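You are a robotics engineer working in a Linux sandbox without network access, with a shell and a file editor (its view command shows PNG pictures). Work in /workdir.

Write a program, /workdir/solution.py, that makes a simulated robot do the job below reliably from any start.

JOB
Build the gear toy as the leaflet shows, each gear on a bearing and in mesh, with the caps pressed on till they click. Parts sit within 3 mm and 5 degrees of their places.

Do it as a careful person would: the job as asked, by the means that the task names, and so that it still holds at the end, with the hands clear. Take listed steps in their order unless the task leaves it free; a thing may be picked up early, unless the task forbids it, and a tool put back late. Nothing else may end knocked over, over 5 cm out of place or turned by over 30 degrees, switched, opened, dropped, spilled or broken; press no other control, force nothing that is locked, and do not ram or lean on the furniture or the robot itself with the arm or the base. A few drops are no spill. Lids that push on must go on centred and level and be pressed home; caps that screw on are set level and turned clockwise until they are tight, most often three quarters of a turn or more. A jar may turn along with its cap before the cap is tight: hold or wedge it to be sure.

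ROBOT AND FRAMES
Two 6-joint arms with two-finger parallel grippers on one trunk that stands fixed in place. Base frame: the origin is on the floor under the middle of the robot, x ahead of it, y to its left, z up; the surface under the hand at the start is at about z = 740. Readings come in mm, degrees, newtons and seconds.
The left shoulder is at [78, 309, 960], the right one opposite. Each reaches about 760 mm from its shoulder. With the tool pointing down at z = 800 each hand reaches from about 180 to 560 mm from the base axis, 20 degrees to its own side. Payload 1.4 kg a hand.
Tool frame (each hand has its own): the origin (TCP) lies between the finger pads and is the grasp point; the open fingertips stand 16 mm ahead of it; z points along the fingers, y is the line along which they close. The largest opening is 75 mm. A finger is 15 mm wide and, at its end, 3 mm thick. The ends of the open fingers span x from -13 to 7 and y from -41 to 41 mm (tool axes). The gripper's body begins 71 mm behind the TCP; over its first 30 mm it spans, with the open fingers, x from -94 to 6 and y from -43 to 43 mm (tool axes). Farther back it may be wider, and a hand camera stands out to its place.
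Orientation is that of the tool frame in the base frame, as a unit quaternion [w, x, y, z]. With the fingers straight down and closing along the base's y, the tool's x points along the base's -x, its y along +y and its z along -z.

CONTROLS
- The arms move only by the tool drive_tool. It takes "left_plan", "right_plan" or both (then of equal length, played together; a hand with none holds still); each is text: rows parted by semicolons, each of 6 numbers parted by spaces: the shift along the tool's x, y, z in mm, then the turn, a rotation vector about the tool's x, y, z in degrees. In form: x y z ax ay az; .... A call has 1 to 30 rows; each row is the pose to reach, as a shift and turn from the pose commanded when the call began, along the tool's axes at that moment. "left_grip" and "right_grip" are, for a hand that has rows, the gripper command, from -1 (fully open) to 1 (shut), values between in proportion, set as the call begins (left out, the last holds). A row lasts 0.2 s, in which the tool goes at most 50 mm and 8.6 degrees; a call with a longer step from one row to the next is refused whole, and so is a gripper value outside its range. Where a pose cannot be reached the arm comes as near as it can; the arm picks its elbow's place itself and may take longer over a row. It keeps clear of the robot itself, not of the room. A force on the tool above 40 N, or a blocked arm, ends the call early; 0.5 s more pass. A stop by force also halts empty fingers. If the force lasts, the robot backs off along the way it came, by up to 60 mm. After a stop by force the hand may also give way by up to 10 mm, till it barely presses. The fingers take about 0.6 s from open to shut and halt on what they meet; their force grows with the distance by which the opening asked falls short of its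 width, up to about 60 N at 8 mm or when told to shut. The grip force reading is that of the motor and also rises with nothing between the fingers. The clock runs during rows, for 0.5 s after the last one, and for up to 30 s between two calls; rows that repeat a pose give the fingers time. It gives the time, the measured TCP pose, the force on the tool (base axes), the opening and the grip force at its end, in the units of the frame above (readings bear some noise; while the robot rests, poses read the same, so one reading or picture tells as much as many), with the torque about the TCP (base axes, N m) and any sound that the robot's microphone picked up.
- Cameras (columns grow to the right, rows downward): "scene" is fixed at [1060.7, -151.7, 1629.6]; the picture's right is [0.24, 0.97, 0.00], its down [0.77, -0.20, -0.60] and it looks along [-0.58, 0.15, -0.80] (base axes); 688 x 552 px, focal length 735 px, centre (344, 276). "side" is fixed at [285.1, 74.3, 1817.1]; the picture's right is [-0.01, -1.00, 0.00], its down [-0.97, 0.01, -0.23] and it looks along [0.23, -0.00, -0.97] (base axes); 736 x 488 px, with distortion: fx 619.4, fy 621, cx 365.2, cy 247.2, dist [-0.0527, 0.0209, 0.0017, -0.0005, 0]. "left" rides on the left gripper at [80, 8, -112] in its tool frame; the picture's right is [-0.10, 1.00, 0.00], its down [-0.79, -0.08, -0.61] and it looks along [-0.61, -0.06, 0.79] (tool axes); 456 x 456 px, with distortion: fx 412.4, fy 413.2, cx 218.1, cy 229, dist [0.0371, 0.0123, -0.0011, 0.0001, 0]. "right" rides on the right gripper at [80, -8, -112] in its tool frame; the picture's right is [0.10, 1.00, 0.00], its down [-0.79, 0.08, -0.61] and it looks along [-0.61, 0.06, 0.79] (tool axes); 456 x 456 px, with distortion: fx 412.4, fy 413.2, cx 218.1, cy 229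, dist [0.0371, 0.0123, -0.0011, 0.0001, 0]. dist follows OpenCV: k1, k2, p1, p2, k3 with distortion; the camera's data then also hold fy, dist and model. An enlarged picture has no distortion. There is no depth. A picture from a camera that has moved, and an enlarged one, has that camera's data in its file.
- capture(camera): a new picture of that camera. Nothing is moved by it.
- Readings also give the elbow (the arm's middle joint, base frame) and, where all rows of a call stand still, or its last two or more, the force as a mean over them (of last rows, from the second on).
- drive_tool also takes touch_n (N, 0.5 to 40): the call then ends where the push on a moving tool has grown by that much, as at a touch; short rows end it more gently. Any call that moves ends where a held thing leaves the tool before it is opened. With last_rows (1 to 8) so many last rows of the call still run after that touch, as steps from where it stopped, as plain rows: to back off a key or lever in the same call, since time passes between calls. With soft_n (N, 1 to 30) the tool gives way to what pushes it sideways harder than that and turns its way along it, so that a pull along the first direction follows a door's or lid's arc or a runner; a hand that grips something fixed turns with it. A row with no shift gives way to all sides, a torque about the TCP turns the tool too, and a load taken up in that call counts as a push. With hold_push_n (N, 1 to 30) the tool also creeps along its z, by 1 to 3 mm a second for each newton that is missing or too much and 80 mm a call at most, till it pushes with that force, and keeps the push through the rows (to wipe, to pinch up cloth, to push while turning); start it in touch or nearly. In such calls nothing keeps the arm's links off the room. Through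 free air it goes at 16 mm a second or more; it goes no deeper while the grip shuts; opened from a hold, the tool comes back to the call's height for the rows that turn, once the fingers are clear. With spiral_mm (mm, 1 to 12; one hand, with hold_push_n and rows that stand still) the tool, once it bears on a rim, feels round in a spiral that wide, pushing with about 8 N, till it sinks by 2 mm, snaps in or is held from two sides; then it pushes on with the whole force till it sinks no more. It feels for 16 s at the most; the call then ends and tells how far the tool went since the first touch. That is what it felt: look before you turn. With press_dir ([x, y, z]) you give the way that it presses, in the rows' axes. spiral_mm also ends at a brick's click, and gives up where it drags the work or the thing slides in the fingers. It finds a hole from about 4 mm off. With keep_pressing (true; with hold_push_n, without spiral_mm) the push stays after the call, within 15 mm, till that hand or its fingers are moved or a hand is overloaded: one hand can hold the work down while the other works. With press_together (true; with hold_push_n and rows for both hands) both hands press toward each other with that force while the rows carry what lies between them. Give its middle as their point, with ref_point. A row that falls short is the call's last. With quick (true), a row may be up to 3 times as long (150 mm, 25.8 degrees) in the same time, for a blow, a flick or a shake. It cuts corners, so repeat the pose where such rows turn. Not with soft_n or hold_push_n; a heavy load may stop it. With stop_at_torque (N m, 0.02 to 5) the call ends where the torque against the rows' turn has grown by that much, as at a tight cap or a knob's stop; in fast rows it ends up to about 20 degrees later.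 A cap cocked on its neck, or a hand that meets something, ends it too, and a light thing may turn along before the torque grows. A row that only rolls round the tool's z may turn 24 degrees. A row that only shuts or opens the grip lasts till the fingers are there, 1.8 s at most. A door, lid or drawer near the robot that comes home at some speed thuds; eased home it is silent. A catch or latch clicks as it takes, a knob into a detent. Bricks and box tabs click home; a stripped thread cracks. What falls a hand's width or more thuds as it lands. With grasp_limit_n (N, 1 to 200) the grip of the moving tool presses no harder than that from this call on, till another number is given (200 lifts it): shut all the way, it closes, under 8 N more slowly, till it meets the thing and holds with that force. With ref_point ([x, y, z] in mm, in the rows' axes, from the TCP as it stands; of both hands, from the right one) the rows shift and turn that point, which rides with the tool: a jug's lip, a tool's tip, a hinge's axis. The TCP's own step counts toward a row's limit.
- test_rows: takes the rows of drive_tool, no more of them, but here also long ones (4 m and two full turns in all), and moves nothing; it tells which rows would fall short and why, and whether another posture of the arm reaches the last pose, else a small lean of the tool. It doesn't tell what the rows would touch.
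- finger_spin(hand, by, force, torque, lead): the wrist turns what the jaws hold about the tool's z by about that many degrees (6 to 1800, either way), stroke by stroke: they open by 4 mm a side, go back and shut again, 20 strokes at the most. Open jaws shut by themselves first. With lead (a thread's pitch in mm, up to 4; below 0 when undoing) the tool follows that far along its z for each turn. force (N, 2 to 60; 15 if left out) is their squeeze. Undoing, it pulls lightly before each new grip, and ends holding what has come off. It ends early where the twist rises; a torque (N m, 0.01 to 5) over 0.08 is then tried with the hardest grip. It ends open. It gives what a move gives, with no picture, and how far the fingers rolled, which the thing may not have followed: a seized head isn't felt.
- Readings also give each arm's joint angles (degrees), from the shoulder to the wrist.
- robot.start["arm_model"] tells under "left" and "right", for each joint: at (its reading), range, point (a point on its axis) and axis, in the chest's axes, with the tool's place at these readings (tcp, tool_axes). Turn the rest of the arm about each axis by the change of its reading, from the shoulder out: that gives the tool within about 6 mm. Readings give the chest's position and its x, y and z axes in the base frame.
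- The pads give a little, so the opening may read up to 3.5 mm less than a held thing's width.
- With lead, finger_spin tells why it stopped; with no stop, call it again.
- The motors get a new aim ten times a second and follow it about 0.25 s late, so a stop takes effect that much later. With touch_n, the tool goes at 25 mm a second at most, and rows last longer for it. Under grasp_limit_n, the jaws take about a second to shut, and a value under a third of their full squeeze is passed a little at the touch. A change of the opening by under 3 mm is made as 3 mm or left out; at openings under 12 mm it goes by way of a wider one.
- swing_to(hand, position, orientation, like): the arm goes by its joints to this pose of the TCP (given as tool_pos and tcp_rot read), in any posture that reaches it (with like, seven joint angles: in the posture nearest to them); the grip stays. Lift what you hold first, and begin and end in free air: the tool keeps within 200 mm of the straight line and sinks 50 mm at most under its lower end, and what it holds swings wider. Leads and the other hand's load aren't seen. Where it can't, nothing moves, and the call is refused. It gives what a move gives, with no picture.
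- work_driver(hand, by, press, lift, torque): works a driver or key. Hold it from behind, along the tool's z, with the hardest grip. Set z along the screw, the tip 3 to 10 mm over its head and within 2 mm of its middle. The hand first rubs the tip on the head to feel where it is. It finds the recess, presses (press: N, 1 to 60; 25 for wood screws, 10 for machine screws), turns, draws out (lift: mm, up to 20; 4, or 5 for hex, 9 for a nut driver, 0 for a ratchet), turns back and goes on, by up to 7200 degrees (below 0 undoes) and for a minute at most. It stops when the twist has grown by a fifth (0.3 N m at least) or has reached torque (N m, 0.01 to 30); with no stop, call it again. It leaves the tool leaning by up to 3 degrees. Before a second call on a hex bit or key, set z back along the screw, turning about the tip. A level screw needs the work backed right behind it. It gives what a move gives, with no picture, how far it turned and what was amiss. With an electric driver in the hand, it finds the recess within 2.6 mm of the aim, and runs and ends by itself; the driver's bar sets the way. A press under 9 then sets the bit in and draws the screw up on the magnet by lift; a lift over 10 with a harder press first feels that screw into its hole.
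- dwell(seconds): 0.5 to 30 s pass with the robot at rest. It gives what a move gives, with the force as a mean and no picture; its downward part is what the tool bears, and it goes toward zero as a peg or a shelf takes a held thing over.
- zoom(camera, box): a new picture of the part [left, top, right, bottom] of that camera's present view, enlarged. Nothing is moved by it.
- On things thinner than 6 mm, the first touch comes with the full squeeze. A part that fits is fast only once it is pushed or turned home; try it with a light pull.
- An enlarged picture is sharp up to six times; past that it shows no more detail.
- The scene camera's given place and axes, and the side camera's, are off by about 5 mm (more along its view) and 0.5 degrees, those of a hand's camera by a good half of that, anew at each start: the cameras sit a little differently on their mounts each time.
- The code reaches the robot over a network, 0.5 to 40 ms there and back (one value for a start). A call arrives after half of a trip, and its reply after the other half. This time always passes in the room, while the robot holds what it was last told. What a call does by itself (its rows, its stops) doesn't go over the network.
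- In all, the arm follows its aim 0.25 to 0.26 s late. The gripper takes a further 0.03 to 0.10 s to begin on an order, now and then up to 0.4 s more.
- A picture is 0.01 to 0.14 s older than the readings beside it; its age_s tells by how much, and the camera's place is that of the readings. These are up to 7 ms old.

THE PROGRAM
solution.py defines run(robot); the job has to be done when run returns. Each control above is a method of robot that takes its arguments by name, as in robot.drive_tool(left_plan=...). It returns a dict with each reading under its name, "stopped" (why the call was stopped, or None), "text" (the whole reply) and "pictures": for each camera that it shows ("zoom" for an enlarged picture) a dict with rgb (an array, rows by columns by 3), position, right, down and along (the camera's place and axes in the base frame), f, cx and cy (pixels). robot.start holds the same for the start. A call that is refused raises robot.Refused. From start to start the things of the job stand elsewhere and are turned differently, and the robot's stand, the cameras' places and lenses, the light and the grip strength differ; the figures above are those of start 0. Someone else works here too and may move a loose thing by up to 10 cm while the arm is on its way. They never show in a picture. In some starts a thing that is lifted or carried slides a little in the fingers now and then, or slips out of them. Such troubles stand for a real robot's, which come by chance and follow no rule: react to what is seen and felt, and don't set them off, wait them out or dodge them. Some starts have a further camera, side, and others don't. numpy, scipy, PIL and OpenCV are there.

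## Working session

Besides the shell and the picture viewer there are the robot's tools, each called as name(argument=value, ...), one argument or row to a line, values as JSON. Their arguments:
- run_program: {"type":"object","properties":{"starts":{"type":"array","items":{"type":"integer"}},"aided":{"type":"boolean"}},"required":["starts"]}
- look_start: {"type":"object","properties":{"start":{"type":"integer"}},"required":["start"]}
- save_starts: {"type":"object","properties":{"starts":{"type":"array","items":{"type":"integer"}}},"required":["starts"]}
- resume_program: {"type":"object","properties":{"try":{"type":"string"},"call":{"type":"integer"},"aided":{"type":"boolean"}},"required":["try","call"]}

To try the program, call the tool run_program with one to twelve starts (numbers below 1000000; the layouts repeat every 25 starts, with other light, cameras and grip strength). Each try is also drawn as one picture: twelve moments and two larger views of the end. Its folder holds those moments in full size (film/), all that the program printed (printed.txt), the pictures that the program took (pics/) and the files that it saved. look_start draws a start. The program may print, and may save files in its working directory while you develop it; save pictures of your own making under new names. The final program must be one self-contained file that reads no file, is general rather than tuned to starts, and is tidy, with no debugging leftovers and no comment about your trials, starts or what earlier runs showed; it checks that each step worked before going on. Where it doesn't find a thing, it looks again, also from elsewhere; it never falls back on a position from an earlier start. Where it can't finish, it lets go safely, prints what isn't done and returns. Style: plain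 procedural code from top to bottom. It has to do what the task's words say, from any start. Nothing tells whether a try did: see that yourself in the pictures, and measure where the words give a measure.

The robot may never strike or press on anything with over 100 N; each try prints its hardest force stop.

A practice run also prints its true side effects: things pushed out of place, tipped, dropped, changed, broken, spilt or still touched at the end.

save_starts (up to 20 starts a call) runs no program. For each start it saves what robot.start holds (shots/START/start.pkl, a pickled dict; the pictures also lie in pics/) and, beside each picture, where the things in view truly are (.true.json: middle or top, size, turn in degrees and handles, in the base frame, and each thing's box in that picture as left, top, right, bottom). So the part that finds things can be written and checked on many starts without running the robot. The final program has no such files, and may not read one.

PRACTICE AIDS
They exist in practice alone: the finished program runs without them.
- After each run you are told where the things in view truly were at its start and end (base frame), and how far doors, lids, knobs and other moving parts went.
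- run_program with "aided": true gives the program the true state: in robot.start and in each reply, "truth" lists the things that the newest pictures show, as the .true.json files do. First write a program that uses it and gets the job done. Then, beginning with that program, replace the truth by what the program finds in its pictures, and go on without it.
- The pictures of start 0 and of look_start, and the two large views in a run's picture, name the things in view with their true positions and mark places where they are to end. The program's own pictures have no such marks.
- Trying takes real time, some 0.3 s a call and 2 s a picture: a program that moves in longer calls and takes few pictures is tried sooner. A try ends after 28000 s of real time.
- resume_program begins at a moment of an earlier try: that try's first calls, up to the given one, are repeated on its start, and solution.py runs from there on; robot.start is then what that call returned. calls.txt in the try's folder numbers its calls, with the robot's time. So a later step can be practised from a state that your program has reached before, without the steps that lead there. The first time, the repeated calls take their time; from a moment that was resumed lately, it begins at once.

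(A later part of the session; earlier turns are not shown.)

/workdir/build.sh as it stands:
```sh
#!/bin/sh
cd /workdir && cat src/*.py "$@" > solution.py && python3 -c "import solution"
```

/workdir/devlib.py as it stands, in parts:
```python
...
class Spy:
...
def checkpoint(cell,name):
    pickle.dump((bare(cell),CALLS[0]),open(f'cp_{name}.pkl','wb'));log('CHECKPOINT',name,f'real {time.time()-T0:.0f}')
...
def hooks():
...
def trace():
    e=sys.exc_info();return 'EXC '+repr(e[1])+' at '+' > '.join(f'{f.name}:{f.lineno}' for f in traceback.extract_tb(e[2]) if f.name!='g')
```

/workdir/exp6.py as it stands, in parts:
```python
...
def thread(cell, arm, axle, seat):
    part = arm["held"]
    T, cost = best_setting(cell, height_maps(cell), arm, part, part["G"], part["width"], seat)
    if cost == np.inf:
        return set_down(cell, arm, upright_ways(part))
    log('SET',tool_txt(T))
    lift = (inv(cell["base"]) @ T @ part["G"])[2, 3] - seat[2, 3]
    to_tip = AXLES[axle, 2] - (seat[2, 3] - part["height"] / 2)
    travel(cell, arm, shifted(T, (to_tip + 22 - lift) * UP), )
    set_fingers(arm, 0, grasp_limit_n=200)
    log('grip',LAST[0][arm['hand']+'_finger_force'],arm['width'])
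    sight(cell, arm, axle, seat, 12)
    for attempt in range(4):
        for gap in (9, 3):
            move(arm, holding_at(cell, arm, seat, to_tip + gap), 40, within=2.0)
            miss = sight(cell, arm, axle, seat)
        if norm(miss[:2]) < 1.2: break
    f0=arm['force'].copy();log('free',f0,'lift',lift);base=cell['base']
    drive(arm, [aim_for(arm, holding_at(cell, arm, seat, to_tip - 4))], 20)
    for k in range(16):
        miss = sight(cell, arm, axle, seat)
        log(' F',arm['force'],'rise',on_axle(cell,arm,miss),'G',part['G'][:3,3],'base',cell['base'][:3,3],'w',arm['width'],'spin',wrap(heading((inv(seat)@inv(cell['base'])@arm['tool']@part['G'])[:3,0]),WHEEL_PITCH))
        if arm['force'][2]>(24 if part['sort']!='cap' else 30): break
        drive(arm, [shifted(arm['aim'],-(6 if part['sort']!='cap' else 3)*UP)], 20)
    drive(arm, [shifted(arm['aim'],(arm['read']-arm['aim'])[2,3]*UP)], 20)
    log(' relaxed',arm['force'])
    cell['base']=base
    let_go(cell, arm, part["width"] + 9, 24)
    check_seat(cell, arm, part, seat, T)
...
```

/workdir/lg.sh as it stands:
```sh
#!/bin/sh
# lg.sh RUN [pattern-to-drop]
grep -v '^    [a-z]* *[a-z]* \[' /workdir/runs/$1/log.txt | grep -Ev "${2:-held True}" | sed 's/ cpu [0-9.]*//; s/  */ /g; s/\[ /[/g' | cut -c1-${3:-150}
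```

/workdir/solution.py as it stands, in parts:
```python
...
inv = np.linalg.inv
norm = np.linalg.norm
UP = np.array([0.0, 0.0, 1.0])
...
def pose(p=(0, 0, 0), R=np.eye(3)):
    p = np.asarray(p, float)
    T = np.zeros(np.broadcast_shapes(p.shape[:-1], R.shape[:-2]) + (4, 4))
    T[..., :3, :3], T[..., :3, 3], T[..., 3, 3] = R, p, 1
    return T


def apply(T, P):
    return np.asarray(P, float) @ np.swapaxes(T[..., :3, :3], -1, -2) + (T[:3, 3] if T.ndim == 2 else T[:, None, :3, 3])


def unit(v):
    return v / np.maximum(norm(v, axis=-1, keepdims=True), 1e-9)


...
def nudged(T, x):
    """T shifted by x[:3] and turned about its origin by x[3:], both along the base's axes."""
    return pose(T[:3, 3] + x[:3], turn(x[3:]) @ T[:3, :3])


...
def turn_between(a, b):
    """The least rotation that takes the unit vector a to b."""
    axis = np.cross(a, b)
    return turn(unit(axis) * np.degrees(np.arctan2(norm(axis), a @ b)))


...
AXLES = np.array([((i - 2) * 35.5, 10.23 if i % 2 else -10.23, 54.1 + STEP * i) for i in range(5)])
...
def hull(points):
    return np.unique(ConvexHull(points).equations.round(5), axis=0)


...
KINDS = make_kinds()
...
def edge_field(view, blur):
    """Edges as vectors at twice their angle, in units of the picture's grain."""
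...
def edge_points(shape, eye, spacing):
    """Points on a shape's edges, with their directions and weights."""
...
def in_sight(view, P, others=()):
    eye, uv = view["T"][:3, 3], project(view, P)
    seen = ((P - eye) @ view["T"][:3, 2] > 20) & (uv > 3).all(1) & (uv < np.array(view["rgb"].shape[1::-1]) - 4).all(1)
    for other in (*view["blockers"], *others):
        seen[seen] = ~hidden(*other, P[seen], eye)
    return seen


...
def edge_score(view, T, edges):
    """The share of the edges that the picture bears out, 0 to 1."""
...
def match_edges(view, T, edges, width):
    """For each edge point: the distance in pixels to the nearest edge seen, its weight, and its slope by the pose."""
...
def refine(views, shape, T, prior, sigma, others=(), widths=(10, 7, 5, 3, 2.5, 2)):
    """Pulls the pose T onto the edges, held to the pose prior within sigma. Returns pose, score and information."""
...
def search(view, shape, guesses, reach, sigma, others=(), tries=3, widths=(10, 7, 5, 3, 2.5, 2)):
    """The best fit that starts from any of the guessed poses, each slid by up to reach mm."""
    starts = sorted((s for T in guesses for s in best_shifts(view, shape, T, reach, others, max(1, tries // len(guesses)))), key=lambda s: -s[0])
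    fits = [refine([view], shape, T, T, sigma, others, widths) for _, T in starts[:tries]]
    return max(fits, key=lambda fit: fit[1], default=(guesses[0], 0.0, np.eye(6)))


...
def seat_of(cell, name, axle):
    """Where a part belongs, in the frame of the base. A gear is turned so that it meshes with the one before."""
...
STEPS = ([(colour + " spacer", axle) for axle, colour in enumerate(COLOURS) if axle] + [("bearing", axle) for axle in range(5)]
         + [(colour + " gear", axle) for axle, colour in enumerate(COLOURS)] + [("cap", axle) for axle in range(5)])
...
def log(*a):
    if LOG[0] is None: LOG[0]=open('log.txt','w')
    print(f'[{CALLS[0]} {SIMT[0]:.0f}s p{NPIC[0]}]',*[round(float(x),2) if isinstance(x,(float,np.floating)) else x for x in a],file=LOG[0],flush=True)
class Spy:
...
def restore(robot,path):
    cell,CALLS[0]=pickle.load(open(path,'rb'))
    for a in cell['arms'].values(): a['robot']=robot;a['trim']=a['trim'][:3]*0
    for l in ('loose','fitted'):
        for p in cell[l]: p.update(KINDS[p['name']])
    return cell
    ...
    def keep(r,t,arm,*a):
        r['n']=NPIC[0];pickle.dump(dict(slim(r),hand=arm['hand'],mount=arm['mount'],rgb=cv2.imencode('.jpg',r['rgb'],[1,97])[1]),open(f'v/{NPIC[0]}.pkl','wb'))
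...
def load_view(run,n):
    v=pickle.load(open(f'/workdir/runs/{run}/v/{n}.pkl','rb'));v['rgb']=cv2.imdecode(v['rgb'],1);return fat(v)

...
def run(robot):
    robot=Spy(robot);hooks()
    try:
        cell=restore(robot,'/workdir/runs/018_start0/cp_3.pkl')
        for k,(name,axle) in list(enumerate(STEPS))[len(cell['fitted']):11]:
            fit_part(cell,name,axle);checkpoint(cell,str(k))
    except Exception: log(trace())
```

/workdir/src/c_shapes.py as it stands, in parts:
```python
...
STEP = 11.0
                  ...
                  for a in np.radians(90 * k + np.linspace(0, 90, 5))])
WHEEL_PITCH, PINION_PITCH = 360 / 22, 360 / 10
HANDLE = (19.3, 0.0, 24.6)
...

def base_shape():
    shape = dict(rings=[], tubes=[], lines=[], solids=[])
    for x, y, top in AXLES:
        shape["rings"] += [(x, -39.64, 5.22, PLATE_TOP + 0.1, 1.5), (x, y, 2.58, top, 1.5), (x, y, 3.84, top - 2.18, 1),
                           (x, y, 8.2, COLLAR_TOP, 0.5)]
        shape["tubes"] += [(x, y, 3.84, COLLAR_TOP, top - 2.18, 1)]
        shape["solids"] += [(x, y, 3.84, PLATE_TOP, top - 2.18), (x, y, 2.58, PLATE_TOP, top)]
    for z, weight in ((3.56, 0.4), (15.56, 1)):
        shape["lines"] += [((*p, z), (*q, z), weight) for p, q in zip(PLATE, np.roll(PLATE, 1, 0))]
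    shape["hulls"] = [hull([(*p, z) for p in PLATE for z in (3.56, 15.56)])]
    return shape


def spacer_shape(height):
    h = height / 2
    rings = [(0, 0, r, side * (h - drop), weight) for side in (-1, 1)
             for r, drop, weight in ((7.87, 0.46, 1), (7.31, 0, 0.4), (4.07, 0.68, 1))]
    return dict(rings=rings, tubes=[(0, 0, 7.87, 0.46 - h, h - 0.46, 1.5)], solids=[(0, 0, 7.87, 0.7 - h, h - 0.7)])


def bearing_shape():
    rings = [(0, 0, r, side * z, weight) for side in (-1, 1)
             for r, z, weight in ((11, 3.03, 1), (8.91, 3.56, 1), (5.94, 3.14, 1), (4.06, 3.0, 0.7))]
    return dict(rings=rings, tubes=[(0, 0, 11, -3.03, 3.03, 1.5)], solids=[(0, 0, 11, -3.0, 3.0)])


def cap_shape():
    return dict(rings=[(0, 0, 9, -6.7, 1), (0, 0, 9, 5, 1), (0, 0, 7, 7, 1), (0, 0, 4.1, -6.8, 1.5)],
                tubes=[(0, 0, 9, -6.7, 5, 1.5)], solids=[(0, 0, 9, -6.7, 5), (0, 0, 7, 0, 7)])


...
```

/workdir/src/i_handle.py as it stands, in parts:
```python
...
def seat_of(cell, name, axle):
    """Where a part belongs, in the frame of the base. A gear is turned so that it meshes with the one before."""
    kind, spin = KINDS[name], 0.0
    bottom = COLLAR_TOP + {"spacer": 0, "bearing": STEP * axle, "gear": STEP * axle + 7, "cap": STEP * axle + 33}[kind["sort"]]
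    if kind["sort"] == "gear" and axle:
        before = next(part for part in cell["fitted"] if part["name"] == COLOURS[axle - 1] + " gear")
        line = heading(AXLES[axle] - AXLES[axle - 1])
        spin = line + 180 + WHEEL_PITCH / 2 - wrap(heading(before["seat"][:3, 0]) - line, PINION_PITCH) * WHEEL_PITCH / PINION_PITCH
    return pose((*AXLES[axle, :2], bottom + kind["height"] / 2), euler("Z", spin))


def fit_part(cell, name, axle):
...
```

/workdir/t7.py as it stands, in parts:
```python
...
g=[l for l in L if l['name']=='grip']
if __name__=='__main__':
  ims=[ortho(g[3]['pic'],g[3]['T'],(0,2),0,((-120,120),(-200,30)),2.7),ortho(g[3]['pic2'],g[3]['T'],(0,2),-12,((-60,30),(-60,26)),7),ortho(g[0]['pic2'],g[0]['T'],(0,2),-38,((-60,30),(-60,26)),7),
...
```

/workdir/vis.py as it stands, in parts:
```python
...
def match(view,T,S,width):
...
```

View /workdir/m1.png

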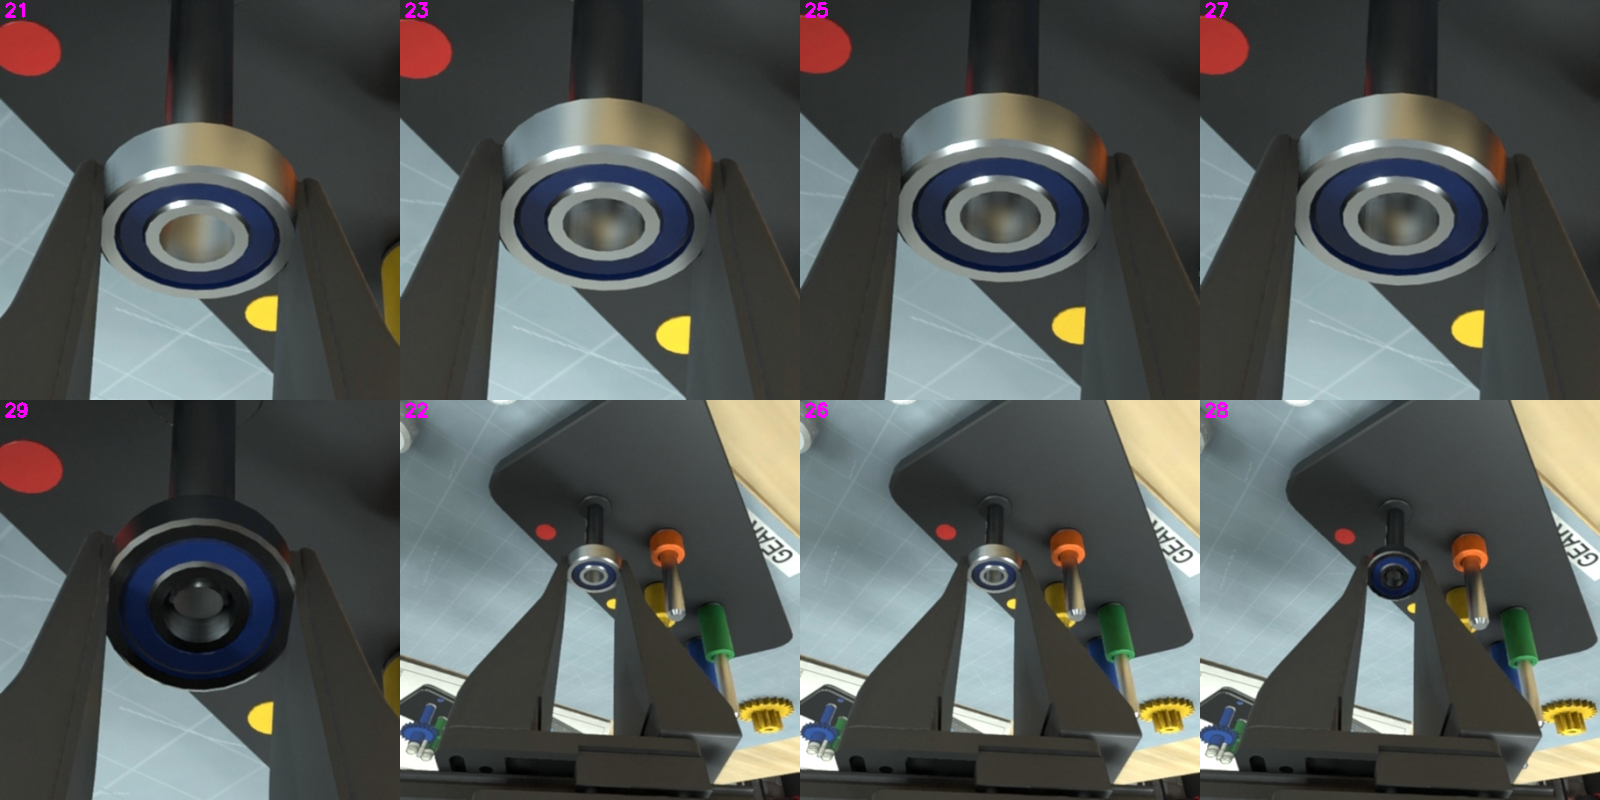

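```bash
cd /workdir; for r in 012 013 014 015 016 017 018 019; do echo $r $(ls runs/${r}_start0/v 2>/dev/null| wc -l); done; ./lg.sh 017_start0 | head -70 | cut -c1-110; python3 - <<'EOF'
from solution import *
import cv2
v=load_view('021_start0',34)['rgb'];w=load_view('021_start0',65)['rgb']
g=lambda im:np.uint8(255*(im/255.)**0.6)
a=cv2.resize(g(v[0:150,70:270]),None,fx=4,fy=4,interpolation=cv2.INTER_CUBIC);b=cv2.resize(g(w[100:250,256:456]),None,fx=4,fy=4,interpolation=cv2.INTER_CUBIC)
cv2.imwrite('m1.png',np.hstack([a,b])[...,::-1])
EOF
```

```text
012 54
013 92
014 0
015 0
016 13
017 43
018 42
019 46
[120 0s p0] PLAN orange spacer [634.7 42.2 752.9] lean 0 m 0.92 left [629.4 44.3 766.4] yaw -23 pitch 35 goal 
[123 120s p1] look 0.93 [636.2 44. 753.4] from plan [1.5 1.8 0.5]
[130 126s p3] picked True orange spacer [636.2 44. 753. ] lean 1 m 0.92 w 15.0 G [3.4 0.1 15. ]
[135 130s p5] sight [4. 0.7 66.5] tilt [-0.2 -0.2] lag [-1. -2.3 -0.9]
[138 131s p7] sight [1.6 0.1 57.6] tilt [-0.2 -0.4] lag [-0. -0.5 -2.5]
[141 132s p9] sight [0.2 0.4 52. ] tilt [-0.3 -0.3] lag [0.6 0. -3.6]
[144 133s p11] sight [0.4 0.7 40.4] tilt [-0.3 0. ] lag [-0.3 -0.3 -1.9]
[147 135s p13] sight [0. 0.6 1.8] tilt [0.2 -0.1] lag [-0.5 -0.9 -3. ]
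[151 137s p15] SEAT (array([0.3, 1.6, 1.5]), 0.8635078590325255)
[151 137s p15] CHECKPOINT 0 real 29
[151 137s p15] PLAN yellow spacer [675.1 -9.4 758.3] lean 0 m 0.93 right [668.1 -12.3 768. ] yaw 23 pitch 50 g
[155 148s p16] look 0.91 [677.1 -11.4 755.3] from plan [2. -1.9 -3. ]
[161 154s p18] picked True yellow spacer [677.1 -11.4 758.4] lean 1 m 0.93 w 15.0 G [1.9 -0.3 10.9]
[171 166s p19] identify [322.2 2.9 753.3] ['yellow spacer'] -> yellow spacer [320.7 5.3 749.6] lean 2 m 0.45
[171 166s p19] PLAN yellow spacer [320.7 5.3 749.6] lean 2 m 0.45 left [318.9 7.2 760.8] yaw -45 pitch 15 goal
[178 178s p20] look 0.9 [323.3 6.1 751.7] from plan [2.6 0.8 2.2]
[184 183s p22] picked True yellow spacer [323.3 6.1 749.4] lean 1 m 0.45 w 15.3 G [-2.6 0.1 11.1]
[188 186s p24] sight [-1.3 -1.3 83. ] tilt [0.2 -0.1] lag [-1. 0.6 -1.3]
[191 187s p26] sight [-0.4 0.4 69. ] tilt [0.1 -0.2] lag [0.7 -0.1 0.2]
[194 188s p28] sight [-0.7 -0.7 63.4] tilt [0.3 0.1] lag [0.3 0.7 -1.6]
[197 190s p30] sight [0.3 -0.5 49.8] tilt [-0.2 0.3] lag [0.6 0.8 -1. ]
[200 192s p32] sight [0.7 -0.4 1.3] tilt [-0.5 0.1] lag [-0.1 0.4 -2.8]
[204 194s p34] SEAT (array([1. , 1.8, 2.7]), 0.8815322211670416)
[204 194s p34] CHECKPOINT 1 real 83
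[204 194s p34] PLAN green spacer [496.7 -335.3 763.9] lean 0 m 0.93 right [495. -335. 780.4] yaw -7 pitch 10 g
[208 203s p35] look 0.82 [496. -335.8 761.8] from plan [-0.7 -0.5 -2.1]
[215 209s p37] picked True green spacer [496. -335.8 763.9] lean 0 m 0.93 w 15.0 G [1.6 -0.1 17.9]
[219 214s p39] sight [-4.5 3.3 90.4] tilt [0.3 0.7] lag [0.2 -0.6 1. ]
[223 216s p41] sight [0.5 -0.3 79.4] tilt [0.1 0.1] lag [-0.2 1.3 0.2]
[226 217s p43] sight [-1.3 1. 71.2] tilt [-0.5 0. ] lag [0.3 1.5 0.4]
[228 218s p43] TEXT ["right hand out of reach, approached as far as the arm can: row 1 (row 1: the arm can't t
[229 219s p43] TEXT ["right hand out of reach, approached as far as the arm can: row 1 (row 1: the arm can't t
[230 220s p43] TEXT ["right hand out of reach, approached as far as the arm can: row 1 (row 1: the arm can't t
[230 220s p43] EXC Trouble('the right arm did not get where it was sent (6 mm short)') at run:1518 > fit_part:
```

View /workdir/m1.png

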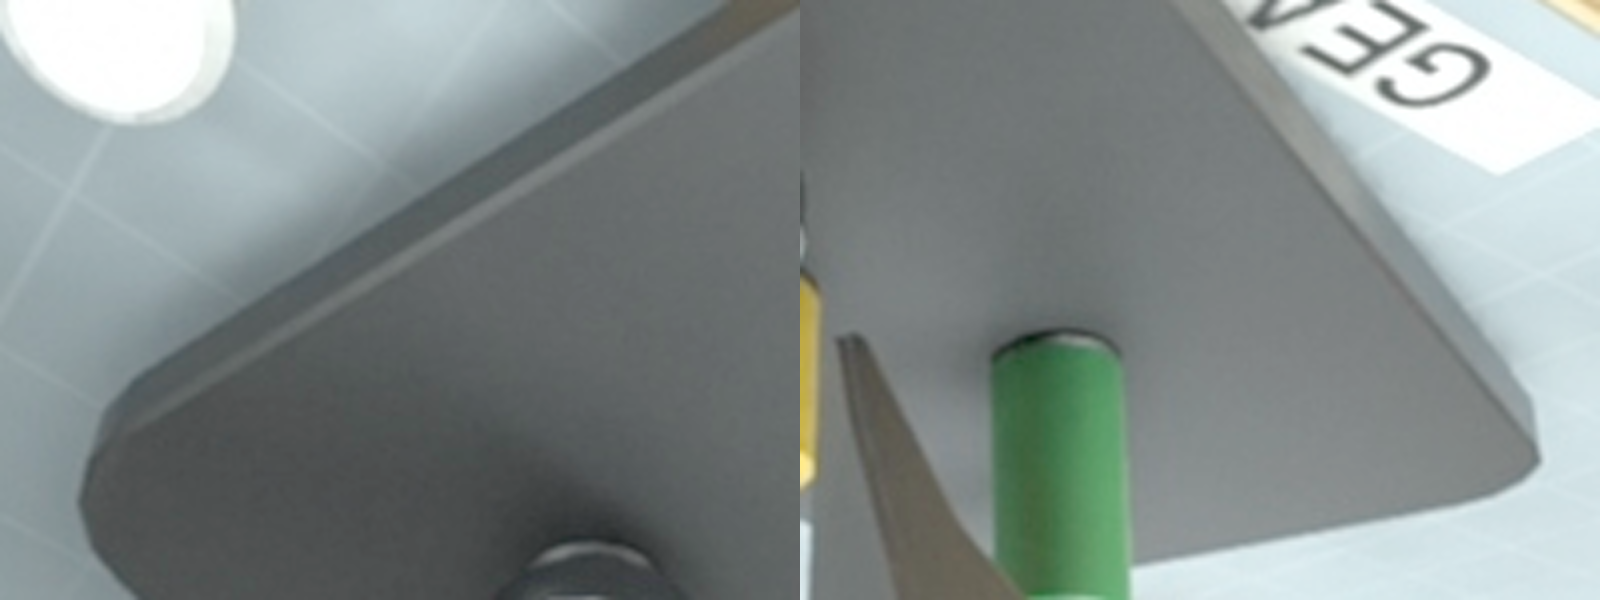

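```bash
cd /workdir; cat > recs.py <<'EOF'
# records of views near the toy, parsed from the logs
import re
from solution import *
def nums(s): return np.array([float(x) for x in re.findall(r'-?\d+\.?\d*',s)])
def parse(run,first):
    out=[];k=first;cell=dict(fitted=[])
    def fitted(k):
        c=dict(fitted=[])
        for name,axle in STEPS[:k]: c['fitted'].append(dict(KINDS[name],seat=seat_of(c,name,axle),axle=axle))
        return c['fitted']
    for l in open(f'/workdir/runs/{run}/log.txt'):
        m=re.match(r'\[\d+ \d+s p(\d+)\]\s+(\w+) (.*)',l)
        if not m: continue
        n,w,rest=int(m[1]),m[2],m[3]
        if w=='held' and rest.startswith('True'):
            v=nums(rest);G=pose(v[:3],turn_between(UP,unit(v[3:6])))
        if w=='sight': out.append(dict(run=run,n=(n-1,n),k=k,G=G,miss=nums(rest)[:3]))
        if w=='SEAT': out.append(dict(run=run,n=(n-1,n),k=k,G=None,miss=np.zeros(3)));k+=1
    for r in out: r['fitted']=fitted(r['k'])
    return out
EOF
cat > bundle2.py <<'EOF'
from recs import *
from multiprocessing import Pool
import solution as S
P0=dict(a=108.5,b=48.3,cr=13.5,ch=1.2,zt=16.,zb=5.,chb=0.0,doty=-39.64,dotr=5.22,tip=2.58,ar=3.84,cham=2.18,top=54.1,col=8.2,colz=17.1,
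 sr=7.87,sd=.46,sr2=7.31,sb=4.07,sbd=.68,sh=0.,
 br=11.,bz=3.03,b1=8.91,b1z=3.56,b2=5.94,b2z=3.14,b3=4.06,b3z=3.0)
def plate(a,b,r): return np.array([(sx*(a-r)+r*np.cos(t),sy*(b-r)+r*np.sin(t)) for k,(sx,sy) in enumerate([(1,1),(-1,1),(-1,-1),(1,-1)]) for t in np.radians(90*k+np.linspace(0,90,4))])
def shapes(p,fitted,name):
    s=dict(rings=[],tubes=[],lines=[],solids=[])
    for i in range(5):
        x,y,top=(i-2)*35.507,(10.25 if i%2 else -10.25),p['top']+11*i
        s['rings']+=[(x,p['doty'],p['dotr'],p['zt']+.1,1.5),(x,y,p['tip'],top,1.5),(x,y,p['ar'],top-p['cham'],1),(x,y,p['col'],p['colz'],.5)]
        s['tubes']+=[(x,y,p['ar'],p['colz'],top-p['cham'],1)];s['solids']+=[(x,y,p['ar'],16,top-p['cham']),(x,y,p['tip'],16,top)]
    pts=[]
    for d,z,w in((p['ch'],p['zt'],.4),(0,p['zt']-p['ch'],.4),(0,p['zb'],1)):
        o=plate(p['a']-d,p['b']-d,p['cr']-d);s['lines']+=[((*u,z),(*v,z),w) for u,v in zip(o,np.roll(o,1,0))];pts+=[(*u,z) for u in o]
    s['hulls']=[hull(pts)]
    def own(name):
        k=KINDS[name]
        if k['sort']=='spacer':
            h=k['height']/2+p['sh']
            return dict(rings=[(0,0,r,sd*(h-d),w) for sd in(-1,1) for r,d,w in((p['sr'],p['sd'],1),(p['sr2'],0,.4),(p['sb'],p['sbd'],1))],tubes=[(0,0,p['sr'],p['sd']-h,h-p['sd'],1.5)],solids=[(0,0,p['sr'],.7-h,h-.7)])
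        return dict(rings=[(0,0,r,sd*z,w) for sd in(-1,1) for r,z,w in((p['br'],p['bz'],1),(p['b1'],p['b1z'],1),(p['b2'],p['b2z'],1),(p['b3'],p['b3z'],.7))],tubes=[(0,0,p['br'],-p['bz'],p['bz'],1.5)],solids=[(0,0,p['br'],-3,3)])
    for f in fitted:
        if f['sort']=='bearing' and f['axle']==0: s['solids'].append((*f['seat'][:2,3],12,16,30));continue
        for key,items in own(f['name']).items():
            for x,y,r,*rest in items:
                hs=1 if key=='rings' else 2
                s[key].append((*f['seat'][:2,3],r,*np.add(rest[:hs],f['seat'][2,3]+p['colz']-17.1),*rest[hs:]))
    return s,own(name)
KEYS=list(P0)
def lin(args):
    r,p,width=args
    name,axle=STEPS[r['k']];sh=shapes(p,r['fitted'],name);dsh=[shapes(dict(p,**{k:p[k]+1e-4}),r['fitted'],name) for k in KEYS]
    n=len(KEYS);H=np.zeros((12+n,12+n));g=np.zeros(12+n);cost=[]
    for vi,v in enumerate(r['views']):
        for w,(T,oth) in enumerate(((r['B'],[(dict(solids=KINDS[name]['bulk']),r['T'],1.)]),(r['T'],[(sh[0],r['B'],0.)]))):
            if w and not vi: continue
            eye=v['T'][:3,3];sp=5.*max(norm(T[:3,3]-eye),60)/v['f'];e=edge_points(sh[w],apply(inv(T),eye),sp);P=apply(T,e[:,:3])
            m=(np.abs((e[:,3:6]@T[:3,:3].T*unit(P-eye)).sum(1))<.99)&in_sight(v,P,[(sh[w],T,-.12),*oth])
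            if m.sum()<8: continue
            miss,wt,sl=match_edges(v,T,e[m],width);J=np.zeros((m.sum(),12+n));J[:,6*w:6*w+6]=sl
            for j,d in enumerate(dsh):
                e2=edge_points(d[w],apply(inv(T),eye),sp)
                if e2.shape==e.shape: J[:,12+j]=((e2[m,:3]-e[m,:3])@T[:3,:3].T/1e-4*sl[:,:3]).sum(1)
            wt=wt/(1+(miss/(width/3))**2)**2*(1 if vi==0 else .5);H+=J.T@(J*wt[:,None]);g+=J.T@(wt*miss);cost.append(edge_score(v,T,e[m]))
    H[:12,:12]+=np.eye(12)*.02
    if r['on']:
        B,T=r['B'],r['T'];ax=np.array([(axle-2)*35.507,10.25 if axle%2 else -10.25,0]);d=T[:3,3]-apply(B,ax)
        rows=[(0,0.,300 if KINDS[name]['sort']=='bearing' else 20),(1,0.,300 if KINDS[name]['sort']=='bearing' else 20)]
        if r['seated']: rows.append((2,p['colz']+KINDS[name]['height']/2+11*axle*(name=='bearing'),100))
        for a,goal,wt in rows:
            u=B[:3,a];J=np.zeros(12+n);J[6:9]=u;J[:3]=-u;J[3:6]=-np.radians(np.cross(T[:3,3]-B[:3,3],u))
            if a==2: J[12+KEYS.index('colz')]=-1
            H+=wt*np.outer(J,J);g+=wt*J*(goal-d@u)
    return H,g,np.mean(cost)
def work(a): return lin((RECS[a[0]]|a[1],a[2],a[3]))
if __name__=='__main__':
    RECS=parse('017_start0',0)+parse('018_start0',2)+parse('021_start0',4)+parse('022_start0',4)
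    B0=pose((444,-9,747.5),restore(None,'/workdir/runs/018_start0/cp_3.pkl')['base'][:3,:3]);keep=[]
    for r in RECS:
        name,axle=STEPS[r['k']];r['views']=vs=[load_view(r['run'],n) for n in r['n']];seat=seat_of(None,name,axle)
        sh,own=shapes(P0,r['fitted'],name)
        T=vs[0]['tool']@r['G'] if r['G'] is not None else B0@seat
        oth=[(dict(solids=KINDS[name]['bulk']),T,1.5)]
        B=search(vs[0],sh,[B0],10,(4,4,3,1,1,2),oth,3)[0];r['B'],s,_=refine(vs,sh,B,B,(10,10,10,3,3,3),oth,(7,5,3,2.5,2))
        if r['G'] is None: T=r['B']@seat
        r['T'],s2,_=search(vs[1],own,[T],5,(4,4,4,3,3,3),[(sh,r['B'],0)])
        to_tip=AXLES[axle,2]-seat[2,3]+KINDS[name]['height']/2
        r['on']=r['miss'][2]<to_tip-7;r['seated']=r['G'] is None and r['k']!=4
        if s>.5 and s2>.5: keep.append(r)
        for v in vs: edge_field(v,.9);edge_field(v,1.6)
    print(len(RECS),len(keep));RECS=keep;p=dict(P0);n=len(KEYS)
    with Pool(os.cpu_count()) as pool:
        for width in (7,7,6,5,4,4,3,3,3,2.5,2.5,2.5,2,2,2,2):
            out=pool.map(work,[(i,dict(B=r['B'],T=r['T']),p,width) for i,r in enumerate(RECS)])
            A=np.eye(n)*3.;b=np.array([(P0[k]-p[k])*.5 for k in KEYS])
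            for H,g,c in out: X=np.linalg.solve(H[:12,:12],np.c_[H[:12,12:],g[:12]]);A+=H[12:,12:]-H[12:,:12]@X[:,:n];b+=g[12:]-H[12:,:12]@X[:,n]
            dp=np.linalg.solve(A,b)
            for r,(H,g,c) in zip(RECS,out):
                x=np.linalg.solve(H[:12,:12],g[:12]-H[:12,12:]@dp);r['B']=nudged(r['B'],x[:6]);r['T']=nudged(r['T'],x[6:])
            for k,d in zip(KEYS,dp): p[k]+=d
    print(np.mean([o[2] for o in out]),{k:round(float(v),2) for k,v in p.items()})
    res=[]
    for r in RECS:
        if r['on']:
            name,axle=STEPS[r['k']];sh,own=shapes(p,r['fitted'],name);vs=r['views']
            B,s,_=refine(vs,sh,r['B'],r['B'],(10,10,10,3,3,3),[(dict(solids=KINDS[name]['bulk']),r['T'],1.5)],(7,5,3,2.5,2))
            T,s2,_=refine(vs[1:],own,r['T'],r['T'],(10,10,10,3,3,3),[(sh,B,0)],(7,5,3,2.5,2))
            print(r['run'][:3],r['n'][1],name,(inv(B)@T)[:3,3]-seat_of(None,name,axle)[:3,3],round(s,2),round(s2,2),'was',r['miss'])
    pickle.dump((p,[{k:v for k,v in r.items() if k!='views'} for r in RECS]),open('b2.pkl','wb'))
EOF
nproc; time OMP_NUM_THREADS=1 python3 bundle2.py
```

```text
2
73 72
0.8225004830443492 {'a': 109.97, 'b': 49.95, 'cr': 13.68, 'ch': 0.94, 'zt': 15.15, 'zb': 6.53, 'chb': 0.0, 'doty': -40.04, 'dotr': 5.04, 'tip': 2.73, 'ar': 3.97, 'cham': 1.94, 'top': 53.48, 'col': 7.88, 'colz': 17.01, 'sr': 8.06, 'sd': -0.0, 'sr2': 8.07, 'sb': 4.13, 'sbd': 0.4, 'sh': -0.43, 'br': 10.99, 'bz': 3.0, 'b1': 8.83, 'b1z': 3.47, 'b2': 5.94, 'b2z': 3.09, 'b3': 4.04, 'b3z': 3.49}
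017 11 orange spacer [-0.4 -0.7 38.5] 0.76 0.73 was [ 0.4  0.7 40.4]
017 13 orange spacer [0.1 2.8 2.6] 0.69 0.69 was [0.  0.6 1.8]
017 15 orange spacer [-0.3 -1.  -0.8] 0.77 0.95 was [0. 0. 0.]
017 30 yellow spacer [-0.4  0.1 48.3] 0.74 0.88 was [ 0.3 -0.5 49.8]
017 32 yellow spacer [-0.5 -0.4 -0.6] 0.7 0.76 was [ 0.7 -0.4  1.3]
017 34 yellow spacer [-0.4 -0.3 -0.6] 0.73 0.95 was [0. 0. 0.]
018 21 green spacer [1.3 0.  0.2] 0.87 0.81 was [-0.2 -1.   0.9]
018 23 green spacer [ 0.5 -0.1 -0.2] 0.82 0.84 was [0. 0. 0.]
018 38 blue spacer [-0.3 -1.5 68.5] 0.81 0.78 was [ 0.7  0.  71.4]
018 40 blue spacer [-0.7 -1.7 -1.4] 0.82 0.81 was [-0.2 -0.7  0.7]
018 42 blue spacer [-0.4 -0.8 -1. ] 0.81 0.86 was [0. 0. 0.]
021 21 bearing [-0.3  0.  28.7] 0.83 0.83 was [ 1.5 -1.5 26.1]
021 23 bearing [-0.2  0.1 22.1] 0.83 0.8 was [ 1.8 -1.8 19.7]
021 25 bearing [-0.  -0.1 16.7] 0.82 0.81 was [ 2.1 -2.2 14.7]
021 27 bearing [ 0.1 -0.1  9.5] 0.84 0.79 was [ 2.1 -1.9  7.7]
021 29 bearing [ 0.1 -0.2  4. ] 0.85 0.74 was [ 2.2 -2.   2.6]
021 33 bearing [ 0.1 -0.1  4. ] 0.85 0.75 was [ 2.3 -2.2  2.1]
021 35 bearing [-0.   0.   4.1] 0.85 0.86 was [0. 0. 0.]
021 50 bearing [-0.1  0.3 30.2] 0.81 0.79 was [ 0.7 -1.  28.4]
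021 52 bearing [ 0.   0.2 23.3] 0.79 0.81 was [ 0.3 -0.4 22.7]
021 54 bearing [-0.   0.3 18.3] 0.78 0.78 was [ 0.4 -0.5 17.9]
021 56 bearing [-0.1  0.4 12.1] 0.78 0.71 was [ 0.3 -0.5 11.8]
021 58 bearing [0.  0.3 6. ] 0.74 0.75 was [ 0.5 -0.8  5.3]
021 60 bearing [0.2 0.1 0.2] 0.73 0.73 was [ 1.  -1.2 -0.8]
021 62 bearing [ 0.2  0.1 -0. ] 0.72 0.74 was [ 0.8 -0.5 -0.5]
021 64 bearing [ 0.4 -0.1 -0.2] 0.73 0.7 was [ 0.7 -1.3 -1. ]
021 66 bearing [ 0.3  0.2 -0.1] 0.78 0.93 was [0. 0. 0.]
real	1m45.100s
user	2m59.554s
sys	0m1.654s
```

```bash
cd /workdir; python3 - <<'EOF'
s=open('src/c_shapes.py').read()
a=s.index('AXLES = ');b=s.index('WHEEL_PITCH, ')
s=s[:a]+'''AXLES = np.array([((i - 2) * 35.5, 10.25 if i % 2 else -10.25, 54.0 + STEP * i) for i in range(5)])
PLATE_TOP, COLLAR_TOP, MAT_THICKNESS = 15.65, 17.5, 9.0
PLATE = np.array([(sx * 96.3 + 13.7 * np.cos(a), sy * 36.3 + 13.7 * np.sin(a))
                  for k, (sx, sy) in enumerate([(1, 1), (-1, 1), (-1, -1), (1, -1)])
                  for a in np.radians(90 * k + np.linspace(0, 90, 4))])
'''+s[b:]
a=s.index('def base_shape');b=s.index('def cap_shape')
s=s[:a]+'''def base_shape():
    shape = dict(rings=[], tubes=[], lines=[], solids=[])
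    for x, y, top in AXLES:
        shape["rings"] += [(x, -40.0, 5.04, PLATE_TOP + 0.1, 1.5), (x, y, 2.73, top, 1.5), (x, y, 3.97, top - 1.94, 1),
                           (x, y, 7.9, COLLAR_TOP, 0.5)]
        shape["tubes"] += [(x, y, 3.97, COLLAR_TOP, top - 1.94, 1)]
        shape["solids"] += [(x, y, 3.97, PLATE_TOP, top - 1.94), (x, y, 2.73, PLATE_TOP, top)]
    levels = ((PLATE - 0.94 * np.sign(PLATE), PLATE_TOP, 0.4), (PLATE, PLATE_TOP - 0.94, 0.4), (PLATE, 7.0, 1))
    shape["lines"] = [((*p, z), (*q, z), weight) for outline, z, weight in levels for p, q in zip(outline, np.roll(outline, 1, 0))]
    shape["hulls"] = [hull([(*p, z) for outline, z, _ in levels for p in outline])]
    return shape


def spacer_shape(height):
    h = height / 2 - 0.43
    rings = [(0, 0, r, side * (h - drop), weight) for side in (-1, 1) for r, drop, weight in ((8.06, 0, 1.2), (4.13, 0.4, 1))]
    return dict(rings=rings, tubes=[(0, 0, 8.06, -h, h, 1.5)], solids=[(0, 0, 8.06, 0.4 - h, h - 0.4)])


def bearing_shape():
    rings = [(0, 0, r, side * z, weight) for side in (-1, 1)
             for r, z, weight in ((11, 3.0, 1), (8.83, 3.47, 1), (5.94, 3.09, 1), (4.04, 3.49, 0.7))]
    return dict(rings=rings, tubes=[(0, 0, 11, -3.0, 3.0, 1.5)], solids=[(0, 0, 11, -3.0, 3.0)])


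'''+s[b:]
open('src/c_shapes.py','w').write(s)
EOF
cat >> exp6.py <<'EOF'
def run(robot):
    robot=Spy(robot);hooks()
    try:
        cell=restore(robot,'/workdir/runs/018_start0/cp_3.pkl')
        for p,(name,axle) in zip(cell['fitted'],STEPS): p['seat']=seat_of(cell,name,axle)
        for k,(name,axle) in list(enumerate(STEPS))[len(cell['fitted']):11]:
            fit_part(cell,name,axle);checkpoint(cell,str(k))
    except Exception: log(trace())
EOF
./build.sh devlib.py exp6.py
```

```text
(no output)
```

resume_program(
  try="018_start0",
  call=298,
)

```text
start 0: the program ran to its end; ended at 539 s after 424 calls; force stops 0; side effects: none; picture: runs/023_start0/film.png
truly, at the start (base frame, mm): gear toy base middle [560.0, -14.0, 798.0], turned 91.0 degrees; skate bearing middle [550.0, -160.0, 760.0], turned -90.0 degrees; double gear middle [569.0, 154.0, 762.0], turned 170.0 degrees; axle spacer middle [638.0, 36.0, 754.0], turned -97.0 degrees; skate bearing middle [538.0, -205.0, 760.0], turned -90.0 degrees; double gear middle [417.0, 180.0, 762.0], turned -9.0 degrees; axle spacer middle [679.0, -16.0, 760.0], turned -139.0 degrees; skate bearing middle [550.0, -250.0, 760.0], turned -90.0 degrees; double gear middle [540.0, 240.0, 762.0], turned -16.0 degrees; axle spacer middle [499.0, -339.0, 765.0], turned -53.0 degrees; skate bearing middle [538.0, -295.0, 760.0], turned -90.0 degrees; double gear middle [673.0, 305.0, 762.0], turned -134.0 degrees; axle spacer middle [682.0, -301.0, 771.0], turned 97.0 degrees; skate bearing middle [550.0, -340.0, 760.0], turned -90.0 degrees; crank gear middle [414.0, 289.0, 768.0], turned -106.0 degrees; axle cap middle [418.0, -144.0, 756.0], turned 6.0 degrees
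truly, at the end (base frame, mm): gear toy base middle [452.0, -11.0, 798.0], turned 71.0 degrees; skate bearing middle [439.0, -81.0, 770.0], turned -79.0 degrees; double gear middle [439.0, -81.0, 781.0], turned 131.0 degrees; axle spacer middle [431.0, -41.0, 772.0], turned -100.0 degrees; skate bearing middle [431.0, -41.0, 781.0], turned -79.0 degrees; double gear middle [432.0, -41.0, 792.0], turned -35.0 degrees; axle spacer middle [462.0, -14.0, 778.0], turned -86.0 degrees; skate bearing middle [462.0, -14.0, 792.0], turned -48.0 degrees; double gear middle [540.0, 240.0, 762.0], turned -16.0 degrees; axle spacer middle [454.0, 26.0, 783.0], turned 25.0 degrees; skate bearing middle [454.0, 26.0, 803.0], turned -57.0 degrees; double gear middle [673.0, 305.0, 762.0], turned -134.0 degrees; axle spacer middle [485.0, 53.0, 789.0], turned -157.0 degrees; skate bearing middle [485.0, 53.0, 814.0], turned -46.0 degrees; crank gear middle [414.0, 289.0, 768.0], turned -106.0 degrees; axle cap middle [418.0, -144.0, 756.0], turned 6.0 degrees
```

```bash
cd /workdir; ./lg.sh 023_start0 'held True' | awk '/CHECKPOINT 8/{f=1} f||/SEAT|CHECK|PLAN|TEXT|STOP/' | grep -v 'sight.*lag.*XX' | cut -c1-135
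```

```text
[298 0s p0] PLAN bearing [548.5 -154.3 759. ] lean 1 m 0.83 right [546.1 -155.3 772.2] yaw 23 pitch 15 goal seat
[354 316s p29] SEAT (array([-0.1, -0.1, 0.3]), 0.8393130795936946)
[354 316s p29] CHECKPOINT 4 real 71
[354 316s p29] PLAN bearing [537.2 -199.3 759. ] lean 1 m 0.83 right [534.8 -200. 772.2] yaw 15 pitch 15 goal seat
[407 346s p58] SEAT (array([0.1, 0.1, 0.1]), 0.8941429139243218)
[407 346s p58] CHECKPOINT 5 real 144
[407 346s p58] PLAN bearing [550.4 -244.3 759. ] lean 1 m 0.83 right [547.9 -243.9 772.2] yaw -7 pitch 15 goal seat
[479 385s p97] SEAT (array([0. , 0.1, 0.2]), 0.8899244765767331)
[479 385s p97] CHECKPOINT 6 real 242
[479 385s p97] PLAN bearing [539.2 -289.6 759. ] lean 1 m 0.86 right [535.9 -290. 772.4] yaw 7 pitch 20 goal seat
[536 421s p128] SEAT (array([-0.2, 0. , 0.4]), 0.8687341976704679)
[536 421s p128] CHECKPOINT 7 real 331
[536 421s p128] PLAN bearing [550.3 -334.8 759. ] lean 1 m 0.78 right [546.2 -334.3 772.4] yaw -7 pitch 25 goal seat
[542 428s p130] PLAN bearing [547.6 -334.7 759. ] lean 1 m 0.78 right [543.5 -334.2 772.4] yaw -7 pitch 25 goal seat
[610 466s p167] SEAT (array([1.1, -0.8, -1.2]), 0.8801868754944449)
[610 466s p167] CHECKPOINT 8 real 436
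[610 466s p167] PLAN red gear [561.5 156.3 760.9] lean 1 m 0.59 left [558.2 156.7 776.3] yaw -7 pitch 20 goal seat
[614 475s p168] look 0.67 [564.2 162.5 760.7] from plan [2.7 6.2 -0.2]
[620 481s p170] picked True red gear [564.2 162.5 760.4] lean 0 m 0.59 w 27.5 G [-0.5 0.1 13.4]
[620 481s p170] SET [433.1 -72.2 797.2] yaw -41 pitch 19
[624 487s p170] grip 59.7 27.2
[626 487s p172] sight [-0.1 1. 50.8] tilt [-0.6 -0.3] lag [1.2 1.1 -0.1]
[629 488s p174] sight [-1.1 0.1 37.4] tilt [-0.1 -0. ] lag [0.2 0.3 0.7]
[632 489s p176] sight [-0.9 0.5 32. ] tilt [-0.2 -0.2] lag [0.6 -0. -0.5]
[632 489s p176] free [-2.7 2.4 -0.2] lift 0.0
[635 490s p178] sight [0.8 0.2 24.9] tilt [0. -0.3] lag [-0.1 -1. -0.7]
[635 490s p178] F [1.8 -1.5 0.3] rise 24.57 G [-0.6 0.1 13.6] base [450.4 -6.1 748.3] w 27.2 spin 0.15
[638 492s p180] sight [0.4 -0.2 20.3] tilt [0.1 -0. ] lag [0.1 -0.6 -1.7]
[638 492s p180] F [0.5 -0.1 0. ] rise 20.35 G [-0.6 0.1 13.6] base [450.2 -5.8 748.1] w 27.2 spin 0.28
[641 493s p182] sight [0.7 -0.4 15.2] tilt [0. -0.2] lag [0.6 0.2 -2.3]
[641 493s p182] F [-0.3 0.1 0.8] rise 15.21 G [-0.6 0.1 13.5] base [449.3 -6.8 747.8] w 27.2 spin 0.33
[644 494s p184] sight [0.5 -0. 8.9] tilt [0.1 -0.2] lag [0.3 -0.1 -1.8]
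[644 494s p184] F [-0.4 -0.2 1.4] rise 8.71 G [-0.5 0.1 13.4] base [449.9 -6.3 747.7] w 27.2 spin 0.32
[647 495s p186] sight [0.7 -0. 3.1] tilt [0.2 -0.2] lag [0.6 -0. -2.2]
[647 495s p186] F [-1.5 1.9 1.3] rise 2.83 G [-0.5 0.1 13.4] base [449.6 -6.5 747.9] w 27.2 spin 0.39
[650 496s p188] sight [0.8 0.5 -4.3] tilt [0.1 -0.2] lag [1.1 0.3 -0.8]
[650 496s p188] F [1.6 -2.2 5. ] rise -4.9 G [-0.4 0.2 13.3] base [449.4 -6.9 748. ] w 27.2 spin 0.49
[653 497s p190] sight [1. 0.7 -4.3] tilt [0.2 -0.1] lag [1.3 -0.2 -5.6]
[653 497s p190] F [-1. 1.3 7.5] rise -5.13 G [-0.5 0.2 13.4] base [449.3 -6.7 746.8] w 27.2 spin 0.43
[656 498s p192] sight [0.8 0.4 -4.1] tilt [0.2 0. ] lag [0.8 -1. -10.4]
[656 498s p192] F [-1.4 0.2 16.9] rise -4.69 G [-0.4 0.1 13.3] base [449.5 -5.5 745.5] w 27.2 spin 0.42
[659 500s p194] sight [0.7 0.2 -4.6] tilt [0.3 0.2] lag [0.7 -1.1 -14.9]
[659 500s p194] F [-2.6 2.3 21.9] rise -4.93 G [-0.5 0.2 13.4] base [449.4 -5.2 744.5] w 27.2 spin 0.37
[662 501s p196] sight [0.9 0.2 -4.2] tilt [0.4 0.3] lag [1.3 -1.2 -19.4]
[662 501s p196] F [-4.6 4.1 28.7] rise -4.6 G [-0.4 0.1 13.3] base [448.6 -5.2 742.8] w 27.2 spin 0.39
[663 502s p196] relaxed [-4.7 4.4 4.2]
[667 505s p198] SEAT (array([0.4, 1.5, -4. ]), 0.5325058029325714)
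[667 505s p198] CHECKPOINT 9 real 523
[667 505s p198] PLAN orange gear [409.9 183.2 760.6] lean 0 m 0.75 left [407.4 183.6 775.8] yaw -7 pitch 15 goal seat
[671 510s p199] look 0.68 [410. 184.9 761.1] from plan [0.1 1.7 0.5]
[678 517s p201] picked True orange gear [410. 184.9 760.5] lean 0 m 0.75 w 27.5 G [0.8 0.1 15.8]
[678 517s p201] SET [426.2 -35.1 813.1] yaw -34 pitch 16
[682 522s p201] grip 60.1 27.2
[684 522s p203] sight [-0.1 2.5 48.6] tilt [-0.1 -0.1] lag [1.8 -2. 0.6]
[687 524s p205] sight [0.6 1. 38.4] tilt [-0.1 -0.1] lag [1.3 -1.3 -1.4]
[690 525s p207] sight [0.4 0.4 31.1] tilt [-0.2 -0. ] lag [0.6 -0.7 -1.5]
[690 525s p207] free [0. -0.2 0.9] lift -0.0
[693 526s p209] sight [0. -0.6 24.1] tilt [0. 0.1] lag [-0.1 -0.1 -1.7]
[693 526s p209] F [0.2 -0.5 0.6] rise 24.63 G [0.7 0.1 15.9] base [450. -6. 747.8] w 27.2 spin 0.17
[696 527s p211] sight [0. -0.1 18.4] tilt [0.1 -0.2] lag [0.3 -0.1 -1.7]
[696 527s p211] F [-0.3 0.4 -0.5] rise 18.45 G [0.7 0.1 15.9] base [450. -6. 747.6] w 27.2 spin 0.24
[699 528s p213] sight [0.7 0.2 11.8] tilt [0.2 -0. ] lag [0.5 -0.5 -1.1]
[699 528s p213] F [0.9 -0.6 0.9] rise 11.42 G [0.7 0.1 15.8] base [449.8 -6.2 747.7] w 27.2 spin 0.25
[702 529s p215] sight [0.6 -0.2 6.8] tilt [0.2 -0.1] lag [0.4 0. -2. ]
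[702 529s p215] F [-0.3 1.1 0.8] rise 6.74 G [0.7 0.1 15.8] base [449.6 -6.4 747.6] w 27.2 spin 0.26
[705 530s p217] sight [0.6 0.4 0. ] tilt [0.1 -0.2] lag [0.4 -0.6 -1.3]
[705 530s p217] F [1.5 -1.3 0.7] rise -0.55 G [0.8 0.1 15.6] base [450.1 -5.9 747.8] w 27.2 spin 0.37
[708 532s p219] sight [0.7 0.1 -3.9] tilt [0. -0.1] lag [0.4 -0.2 -2.7]
[708 532s p219] F [0.2 -0.1 5. ] rise -4.21 G [0.9 0.2 15.5] base [449.6 -6. 747.3] w 27.2 spin 0.39
[711 533s p221] sight [0.7 -0. -3.9] tilt [0.1 -0. ] lag [0.8 -0.3 -7.5]
[711 533s p221] F [0.6 -1. 14. ] rise -4.06 G [0.9 0.1 15.5] base [449.1 -5.9 746. ] w 27.2 spin 0.37
[714 534s p223] sight [0.4 0.2 -4.1] tilt [0.1 0.1] lag [0.9 -0.6 -11.7]
[714 534s p223] F [-5.1 3.9 18. ] rise -4.43 G [0.9 0.2 15.5] base [449.1 -5.2 744.6] w 27.2 spin 0.44
[717 535s p225] sight [0.3 0. -4. ] tilt [0.3 0.4] lag [1.3 -0.7 -16.5]
[717 535s p225] F [-2.2 2. 25.2] rise -4.18 G [0.9 0.1 15.5] base [448.6 -5. 743.3] w 27.2 spin 0.45
[718 537s p225] relaxed [-4.8 2.6 5. ]
[722 538s p227] SEAT (array([0.5, 1. , -4. ]), 0.563363583058186)
[722 538s p227] CHECKPOINT 10 real 610
```

```bash
cd /workdir; sed -i 's/"gear": STEP \* axle + 7, "cap": STEP \* axle + 33/"gear": STEP * axle + 2, "cap": STEP * axle + 28.5/' src/i_handle.py
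sed -i "s/if arm\['force'\]\[2\]>(24 if part\['sort'\]!='cap' else 30): break/if arm['force'][2]>dict(bearing=24,gear=7,cap=30)[part['sort']]: break/" exp6.py
cat >> exp6.py <<'EOF'
def run(robot):
    robot=Spy(robot);hooks()
    try:
        cell=restore(robot,'/workdir/runs/023_start0/cp_10.pkl')
        for p,(name,axle) in zip(cell['fitted'],STEPS): p['seat'][:3,3]=seat_of(cell,name,axle)[:3,3]
        for k,(name,axle) in list(enumerate(STEPS))[len(cell['fitted']):16]:
            fit_part(cell,name,axle);checkpoint(cell,str(k))
    except Exception: log(trace())
EOF
./build.sh devlib.py exp6.py
```

```text
(no output)
```

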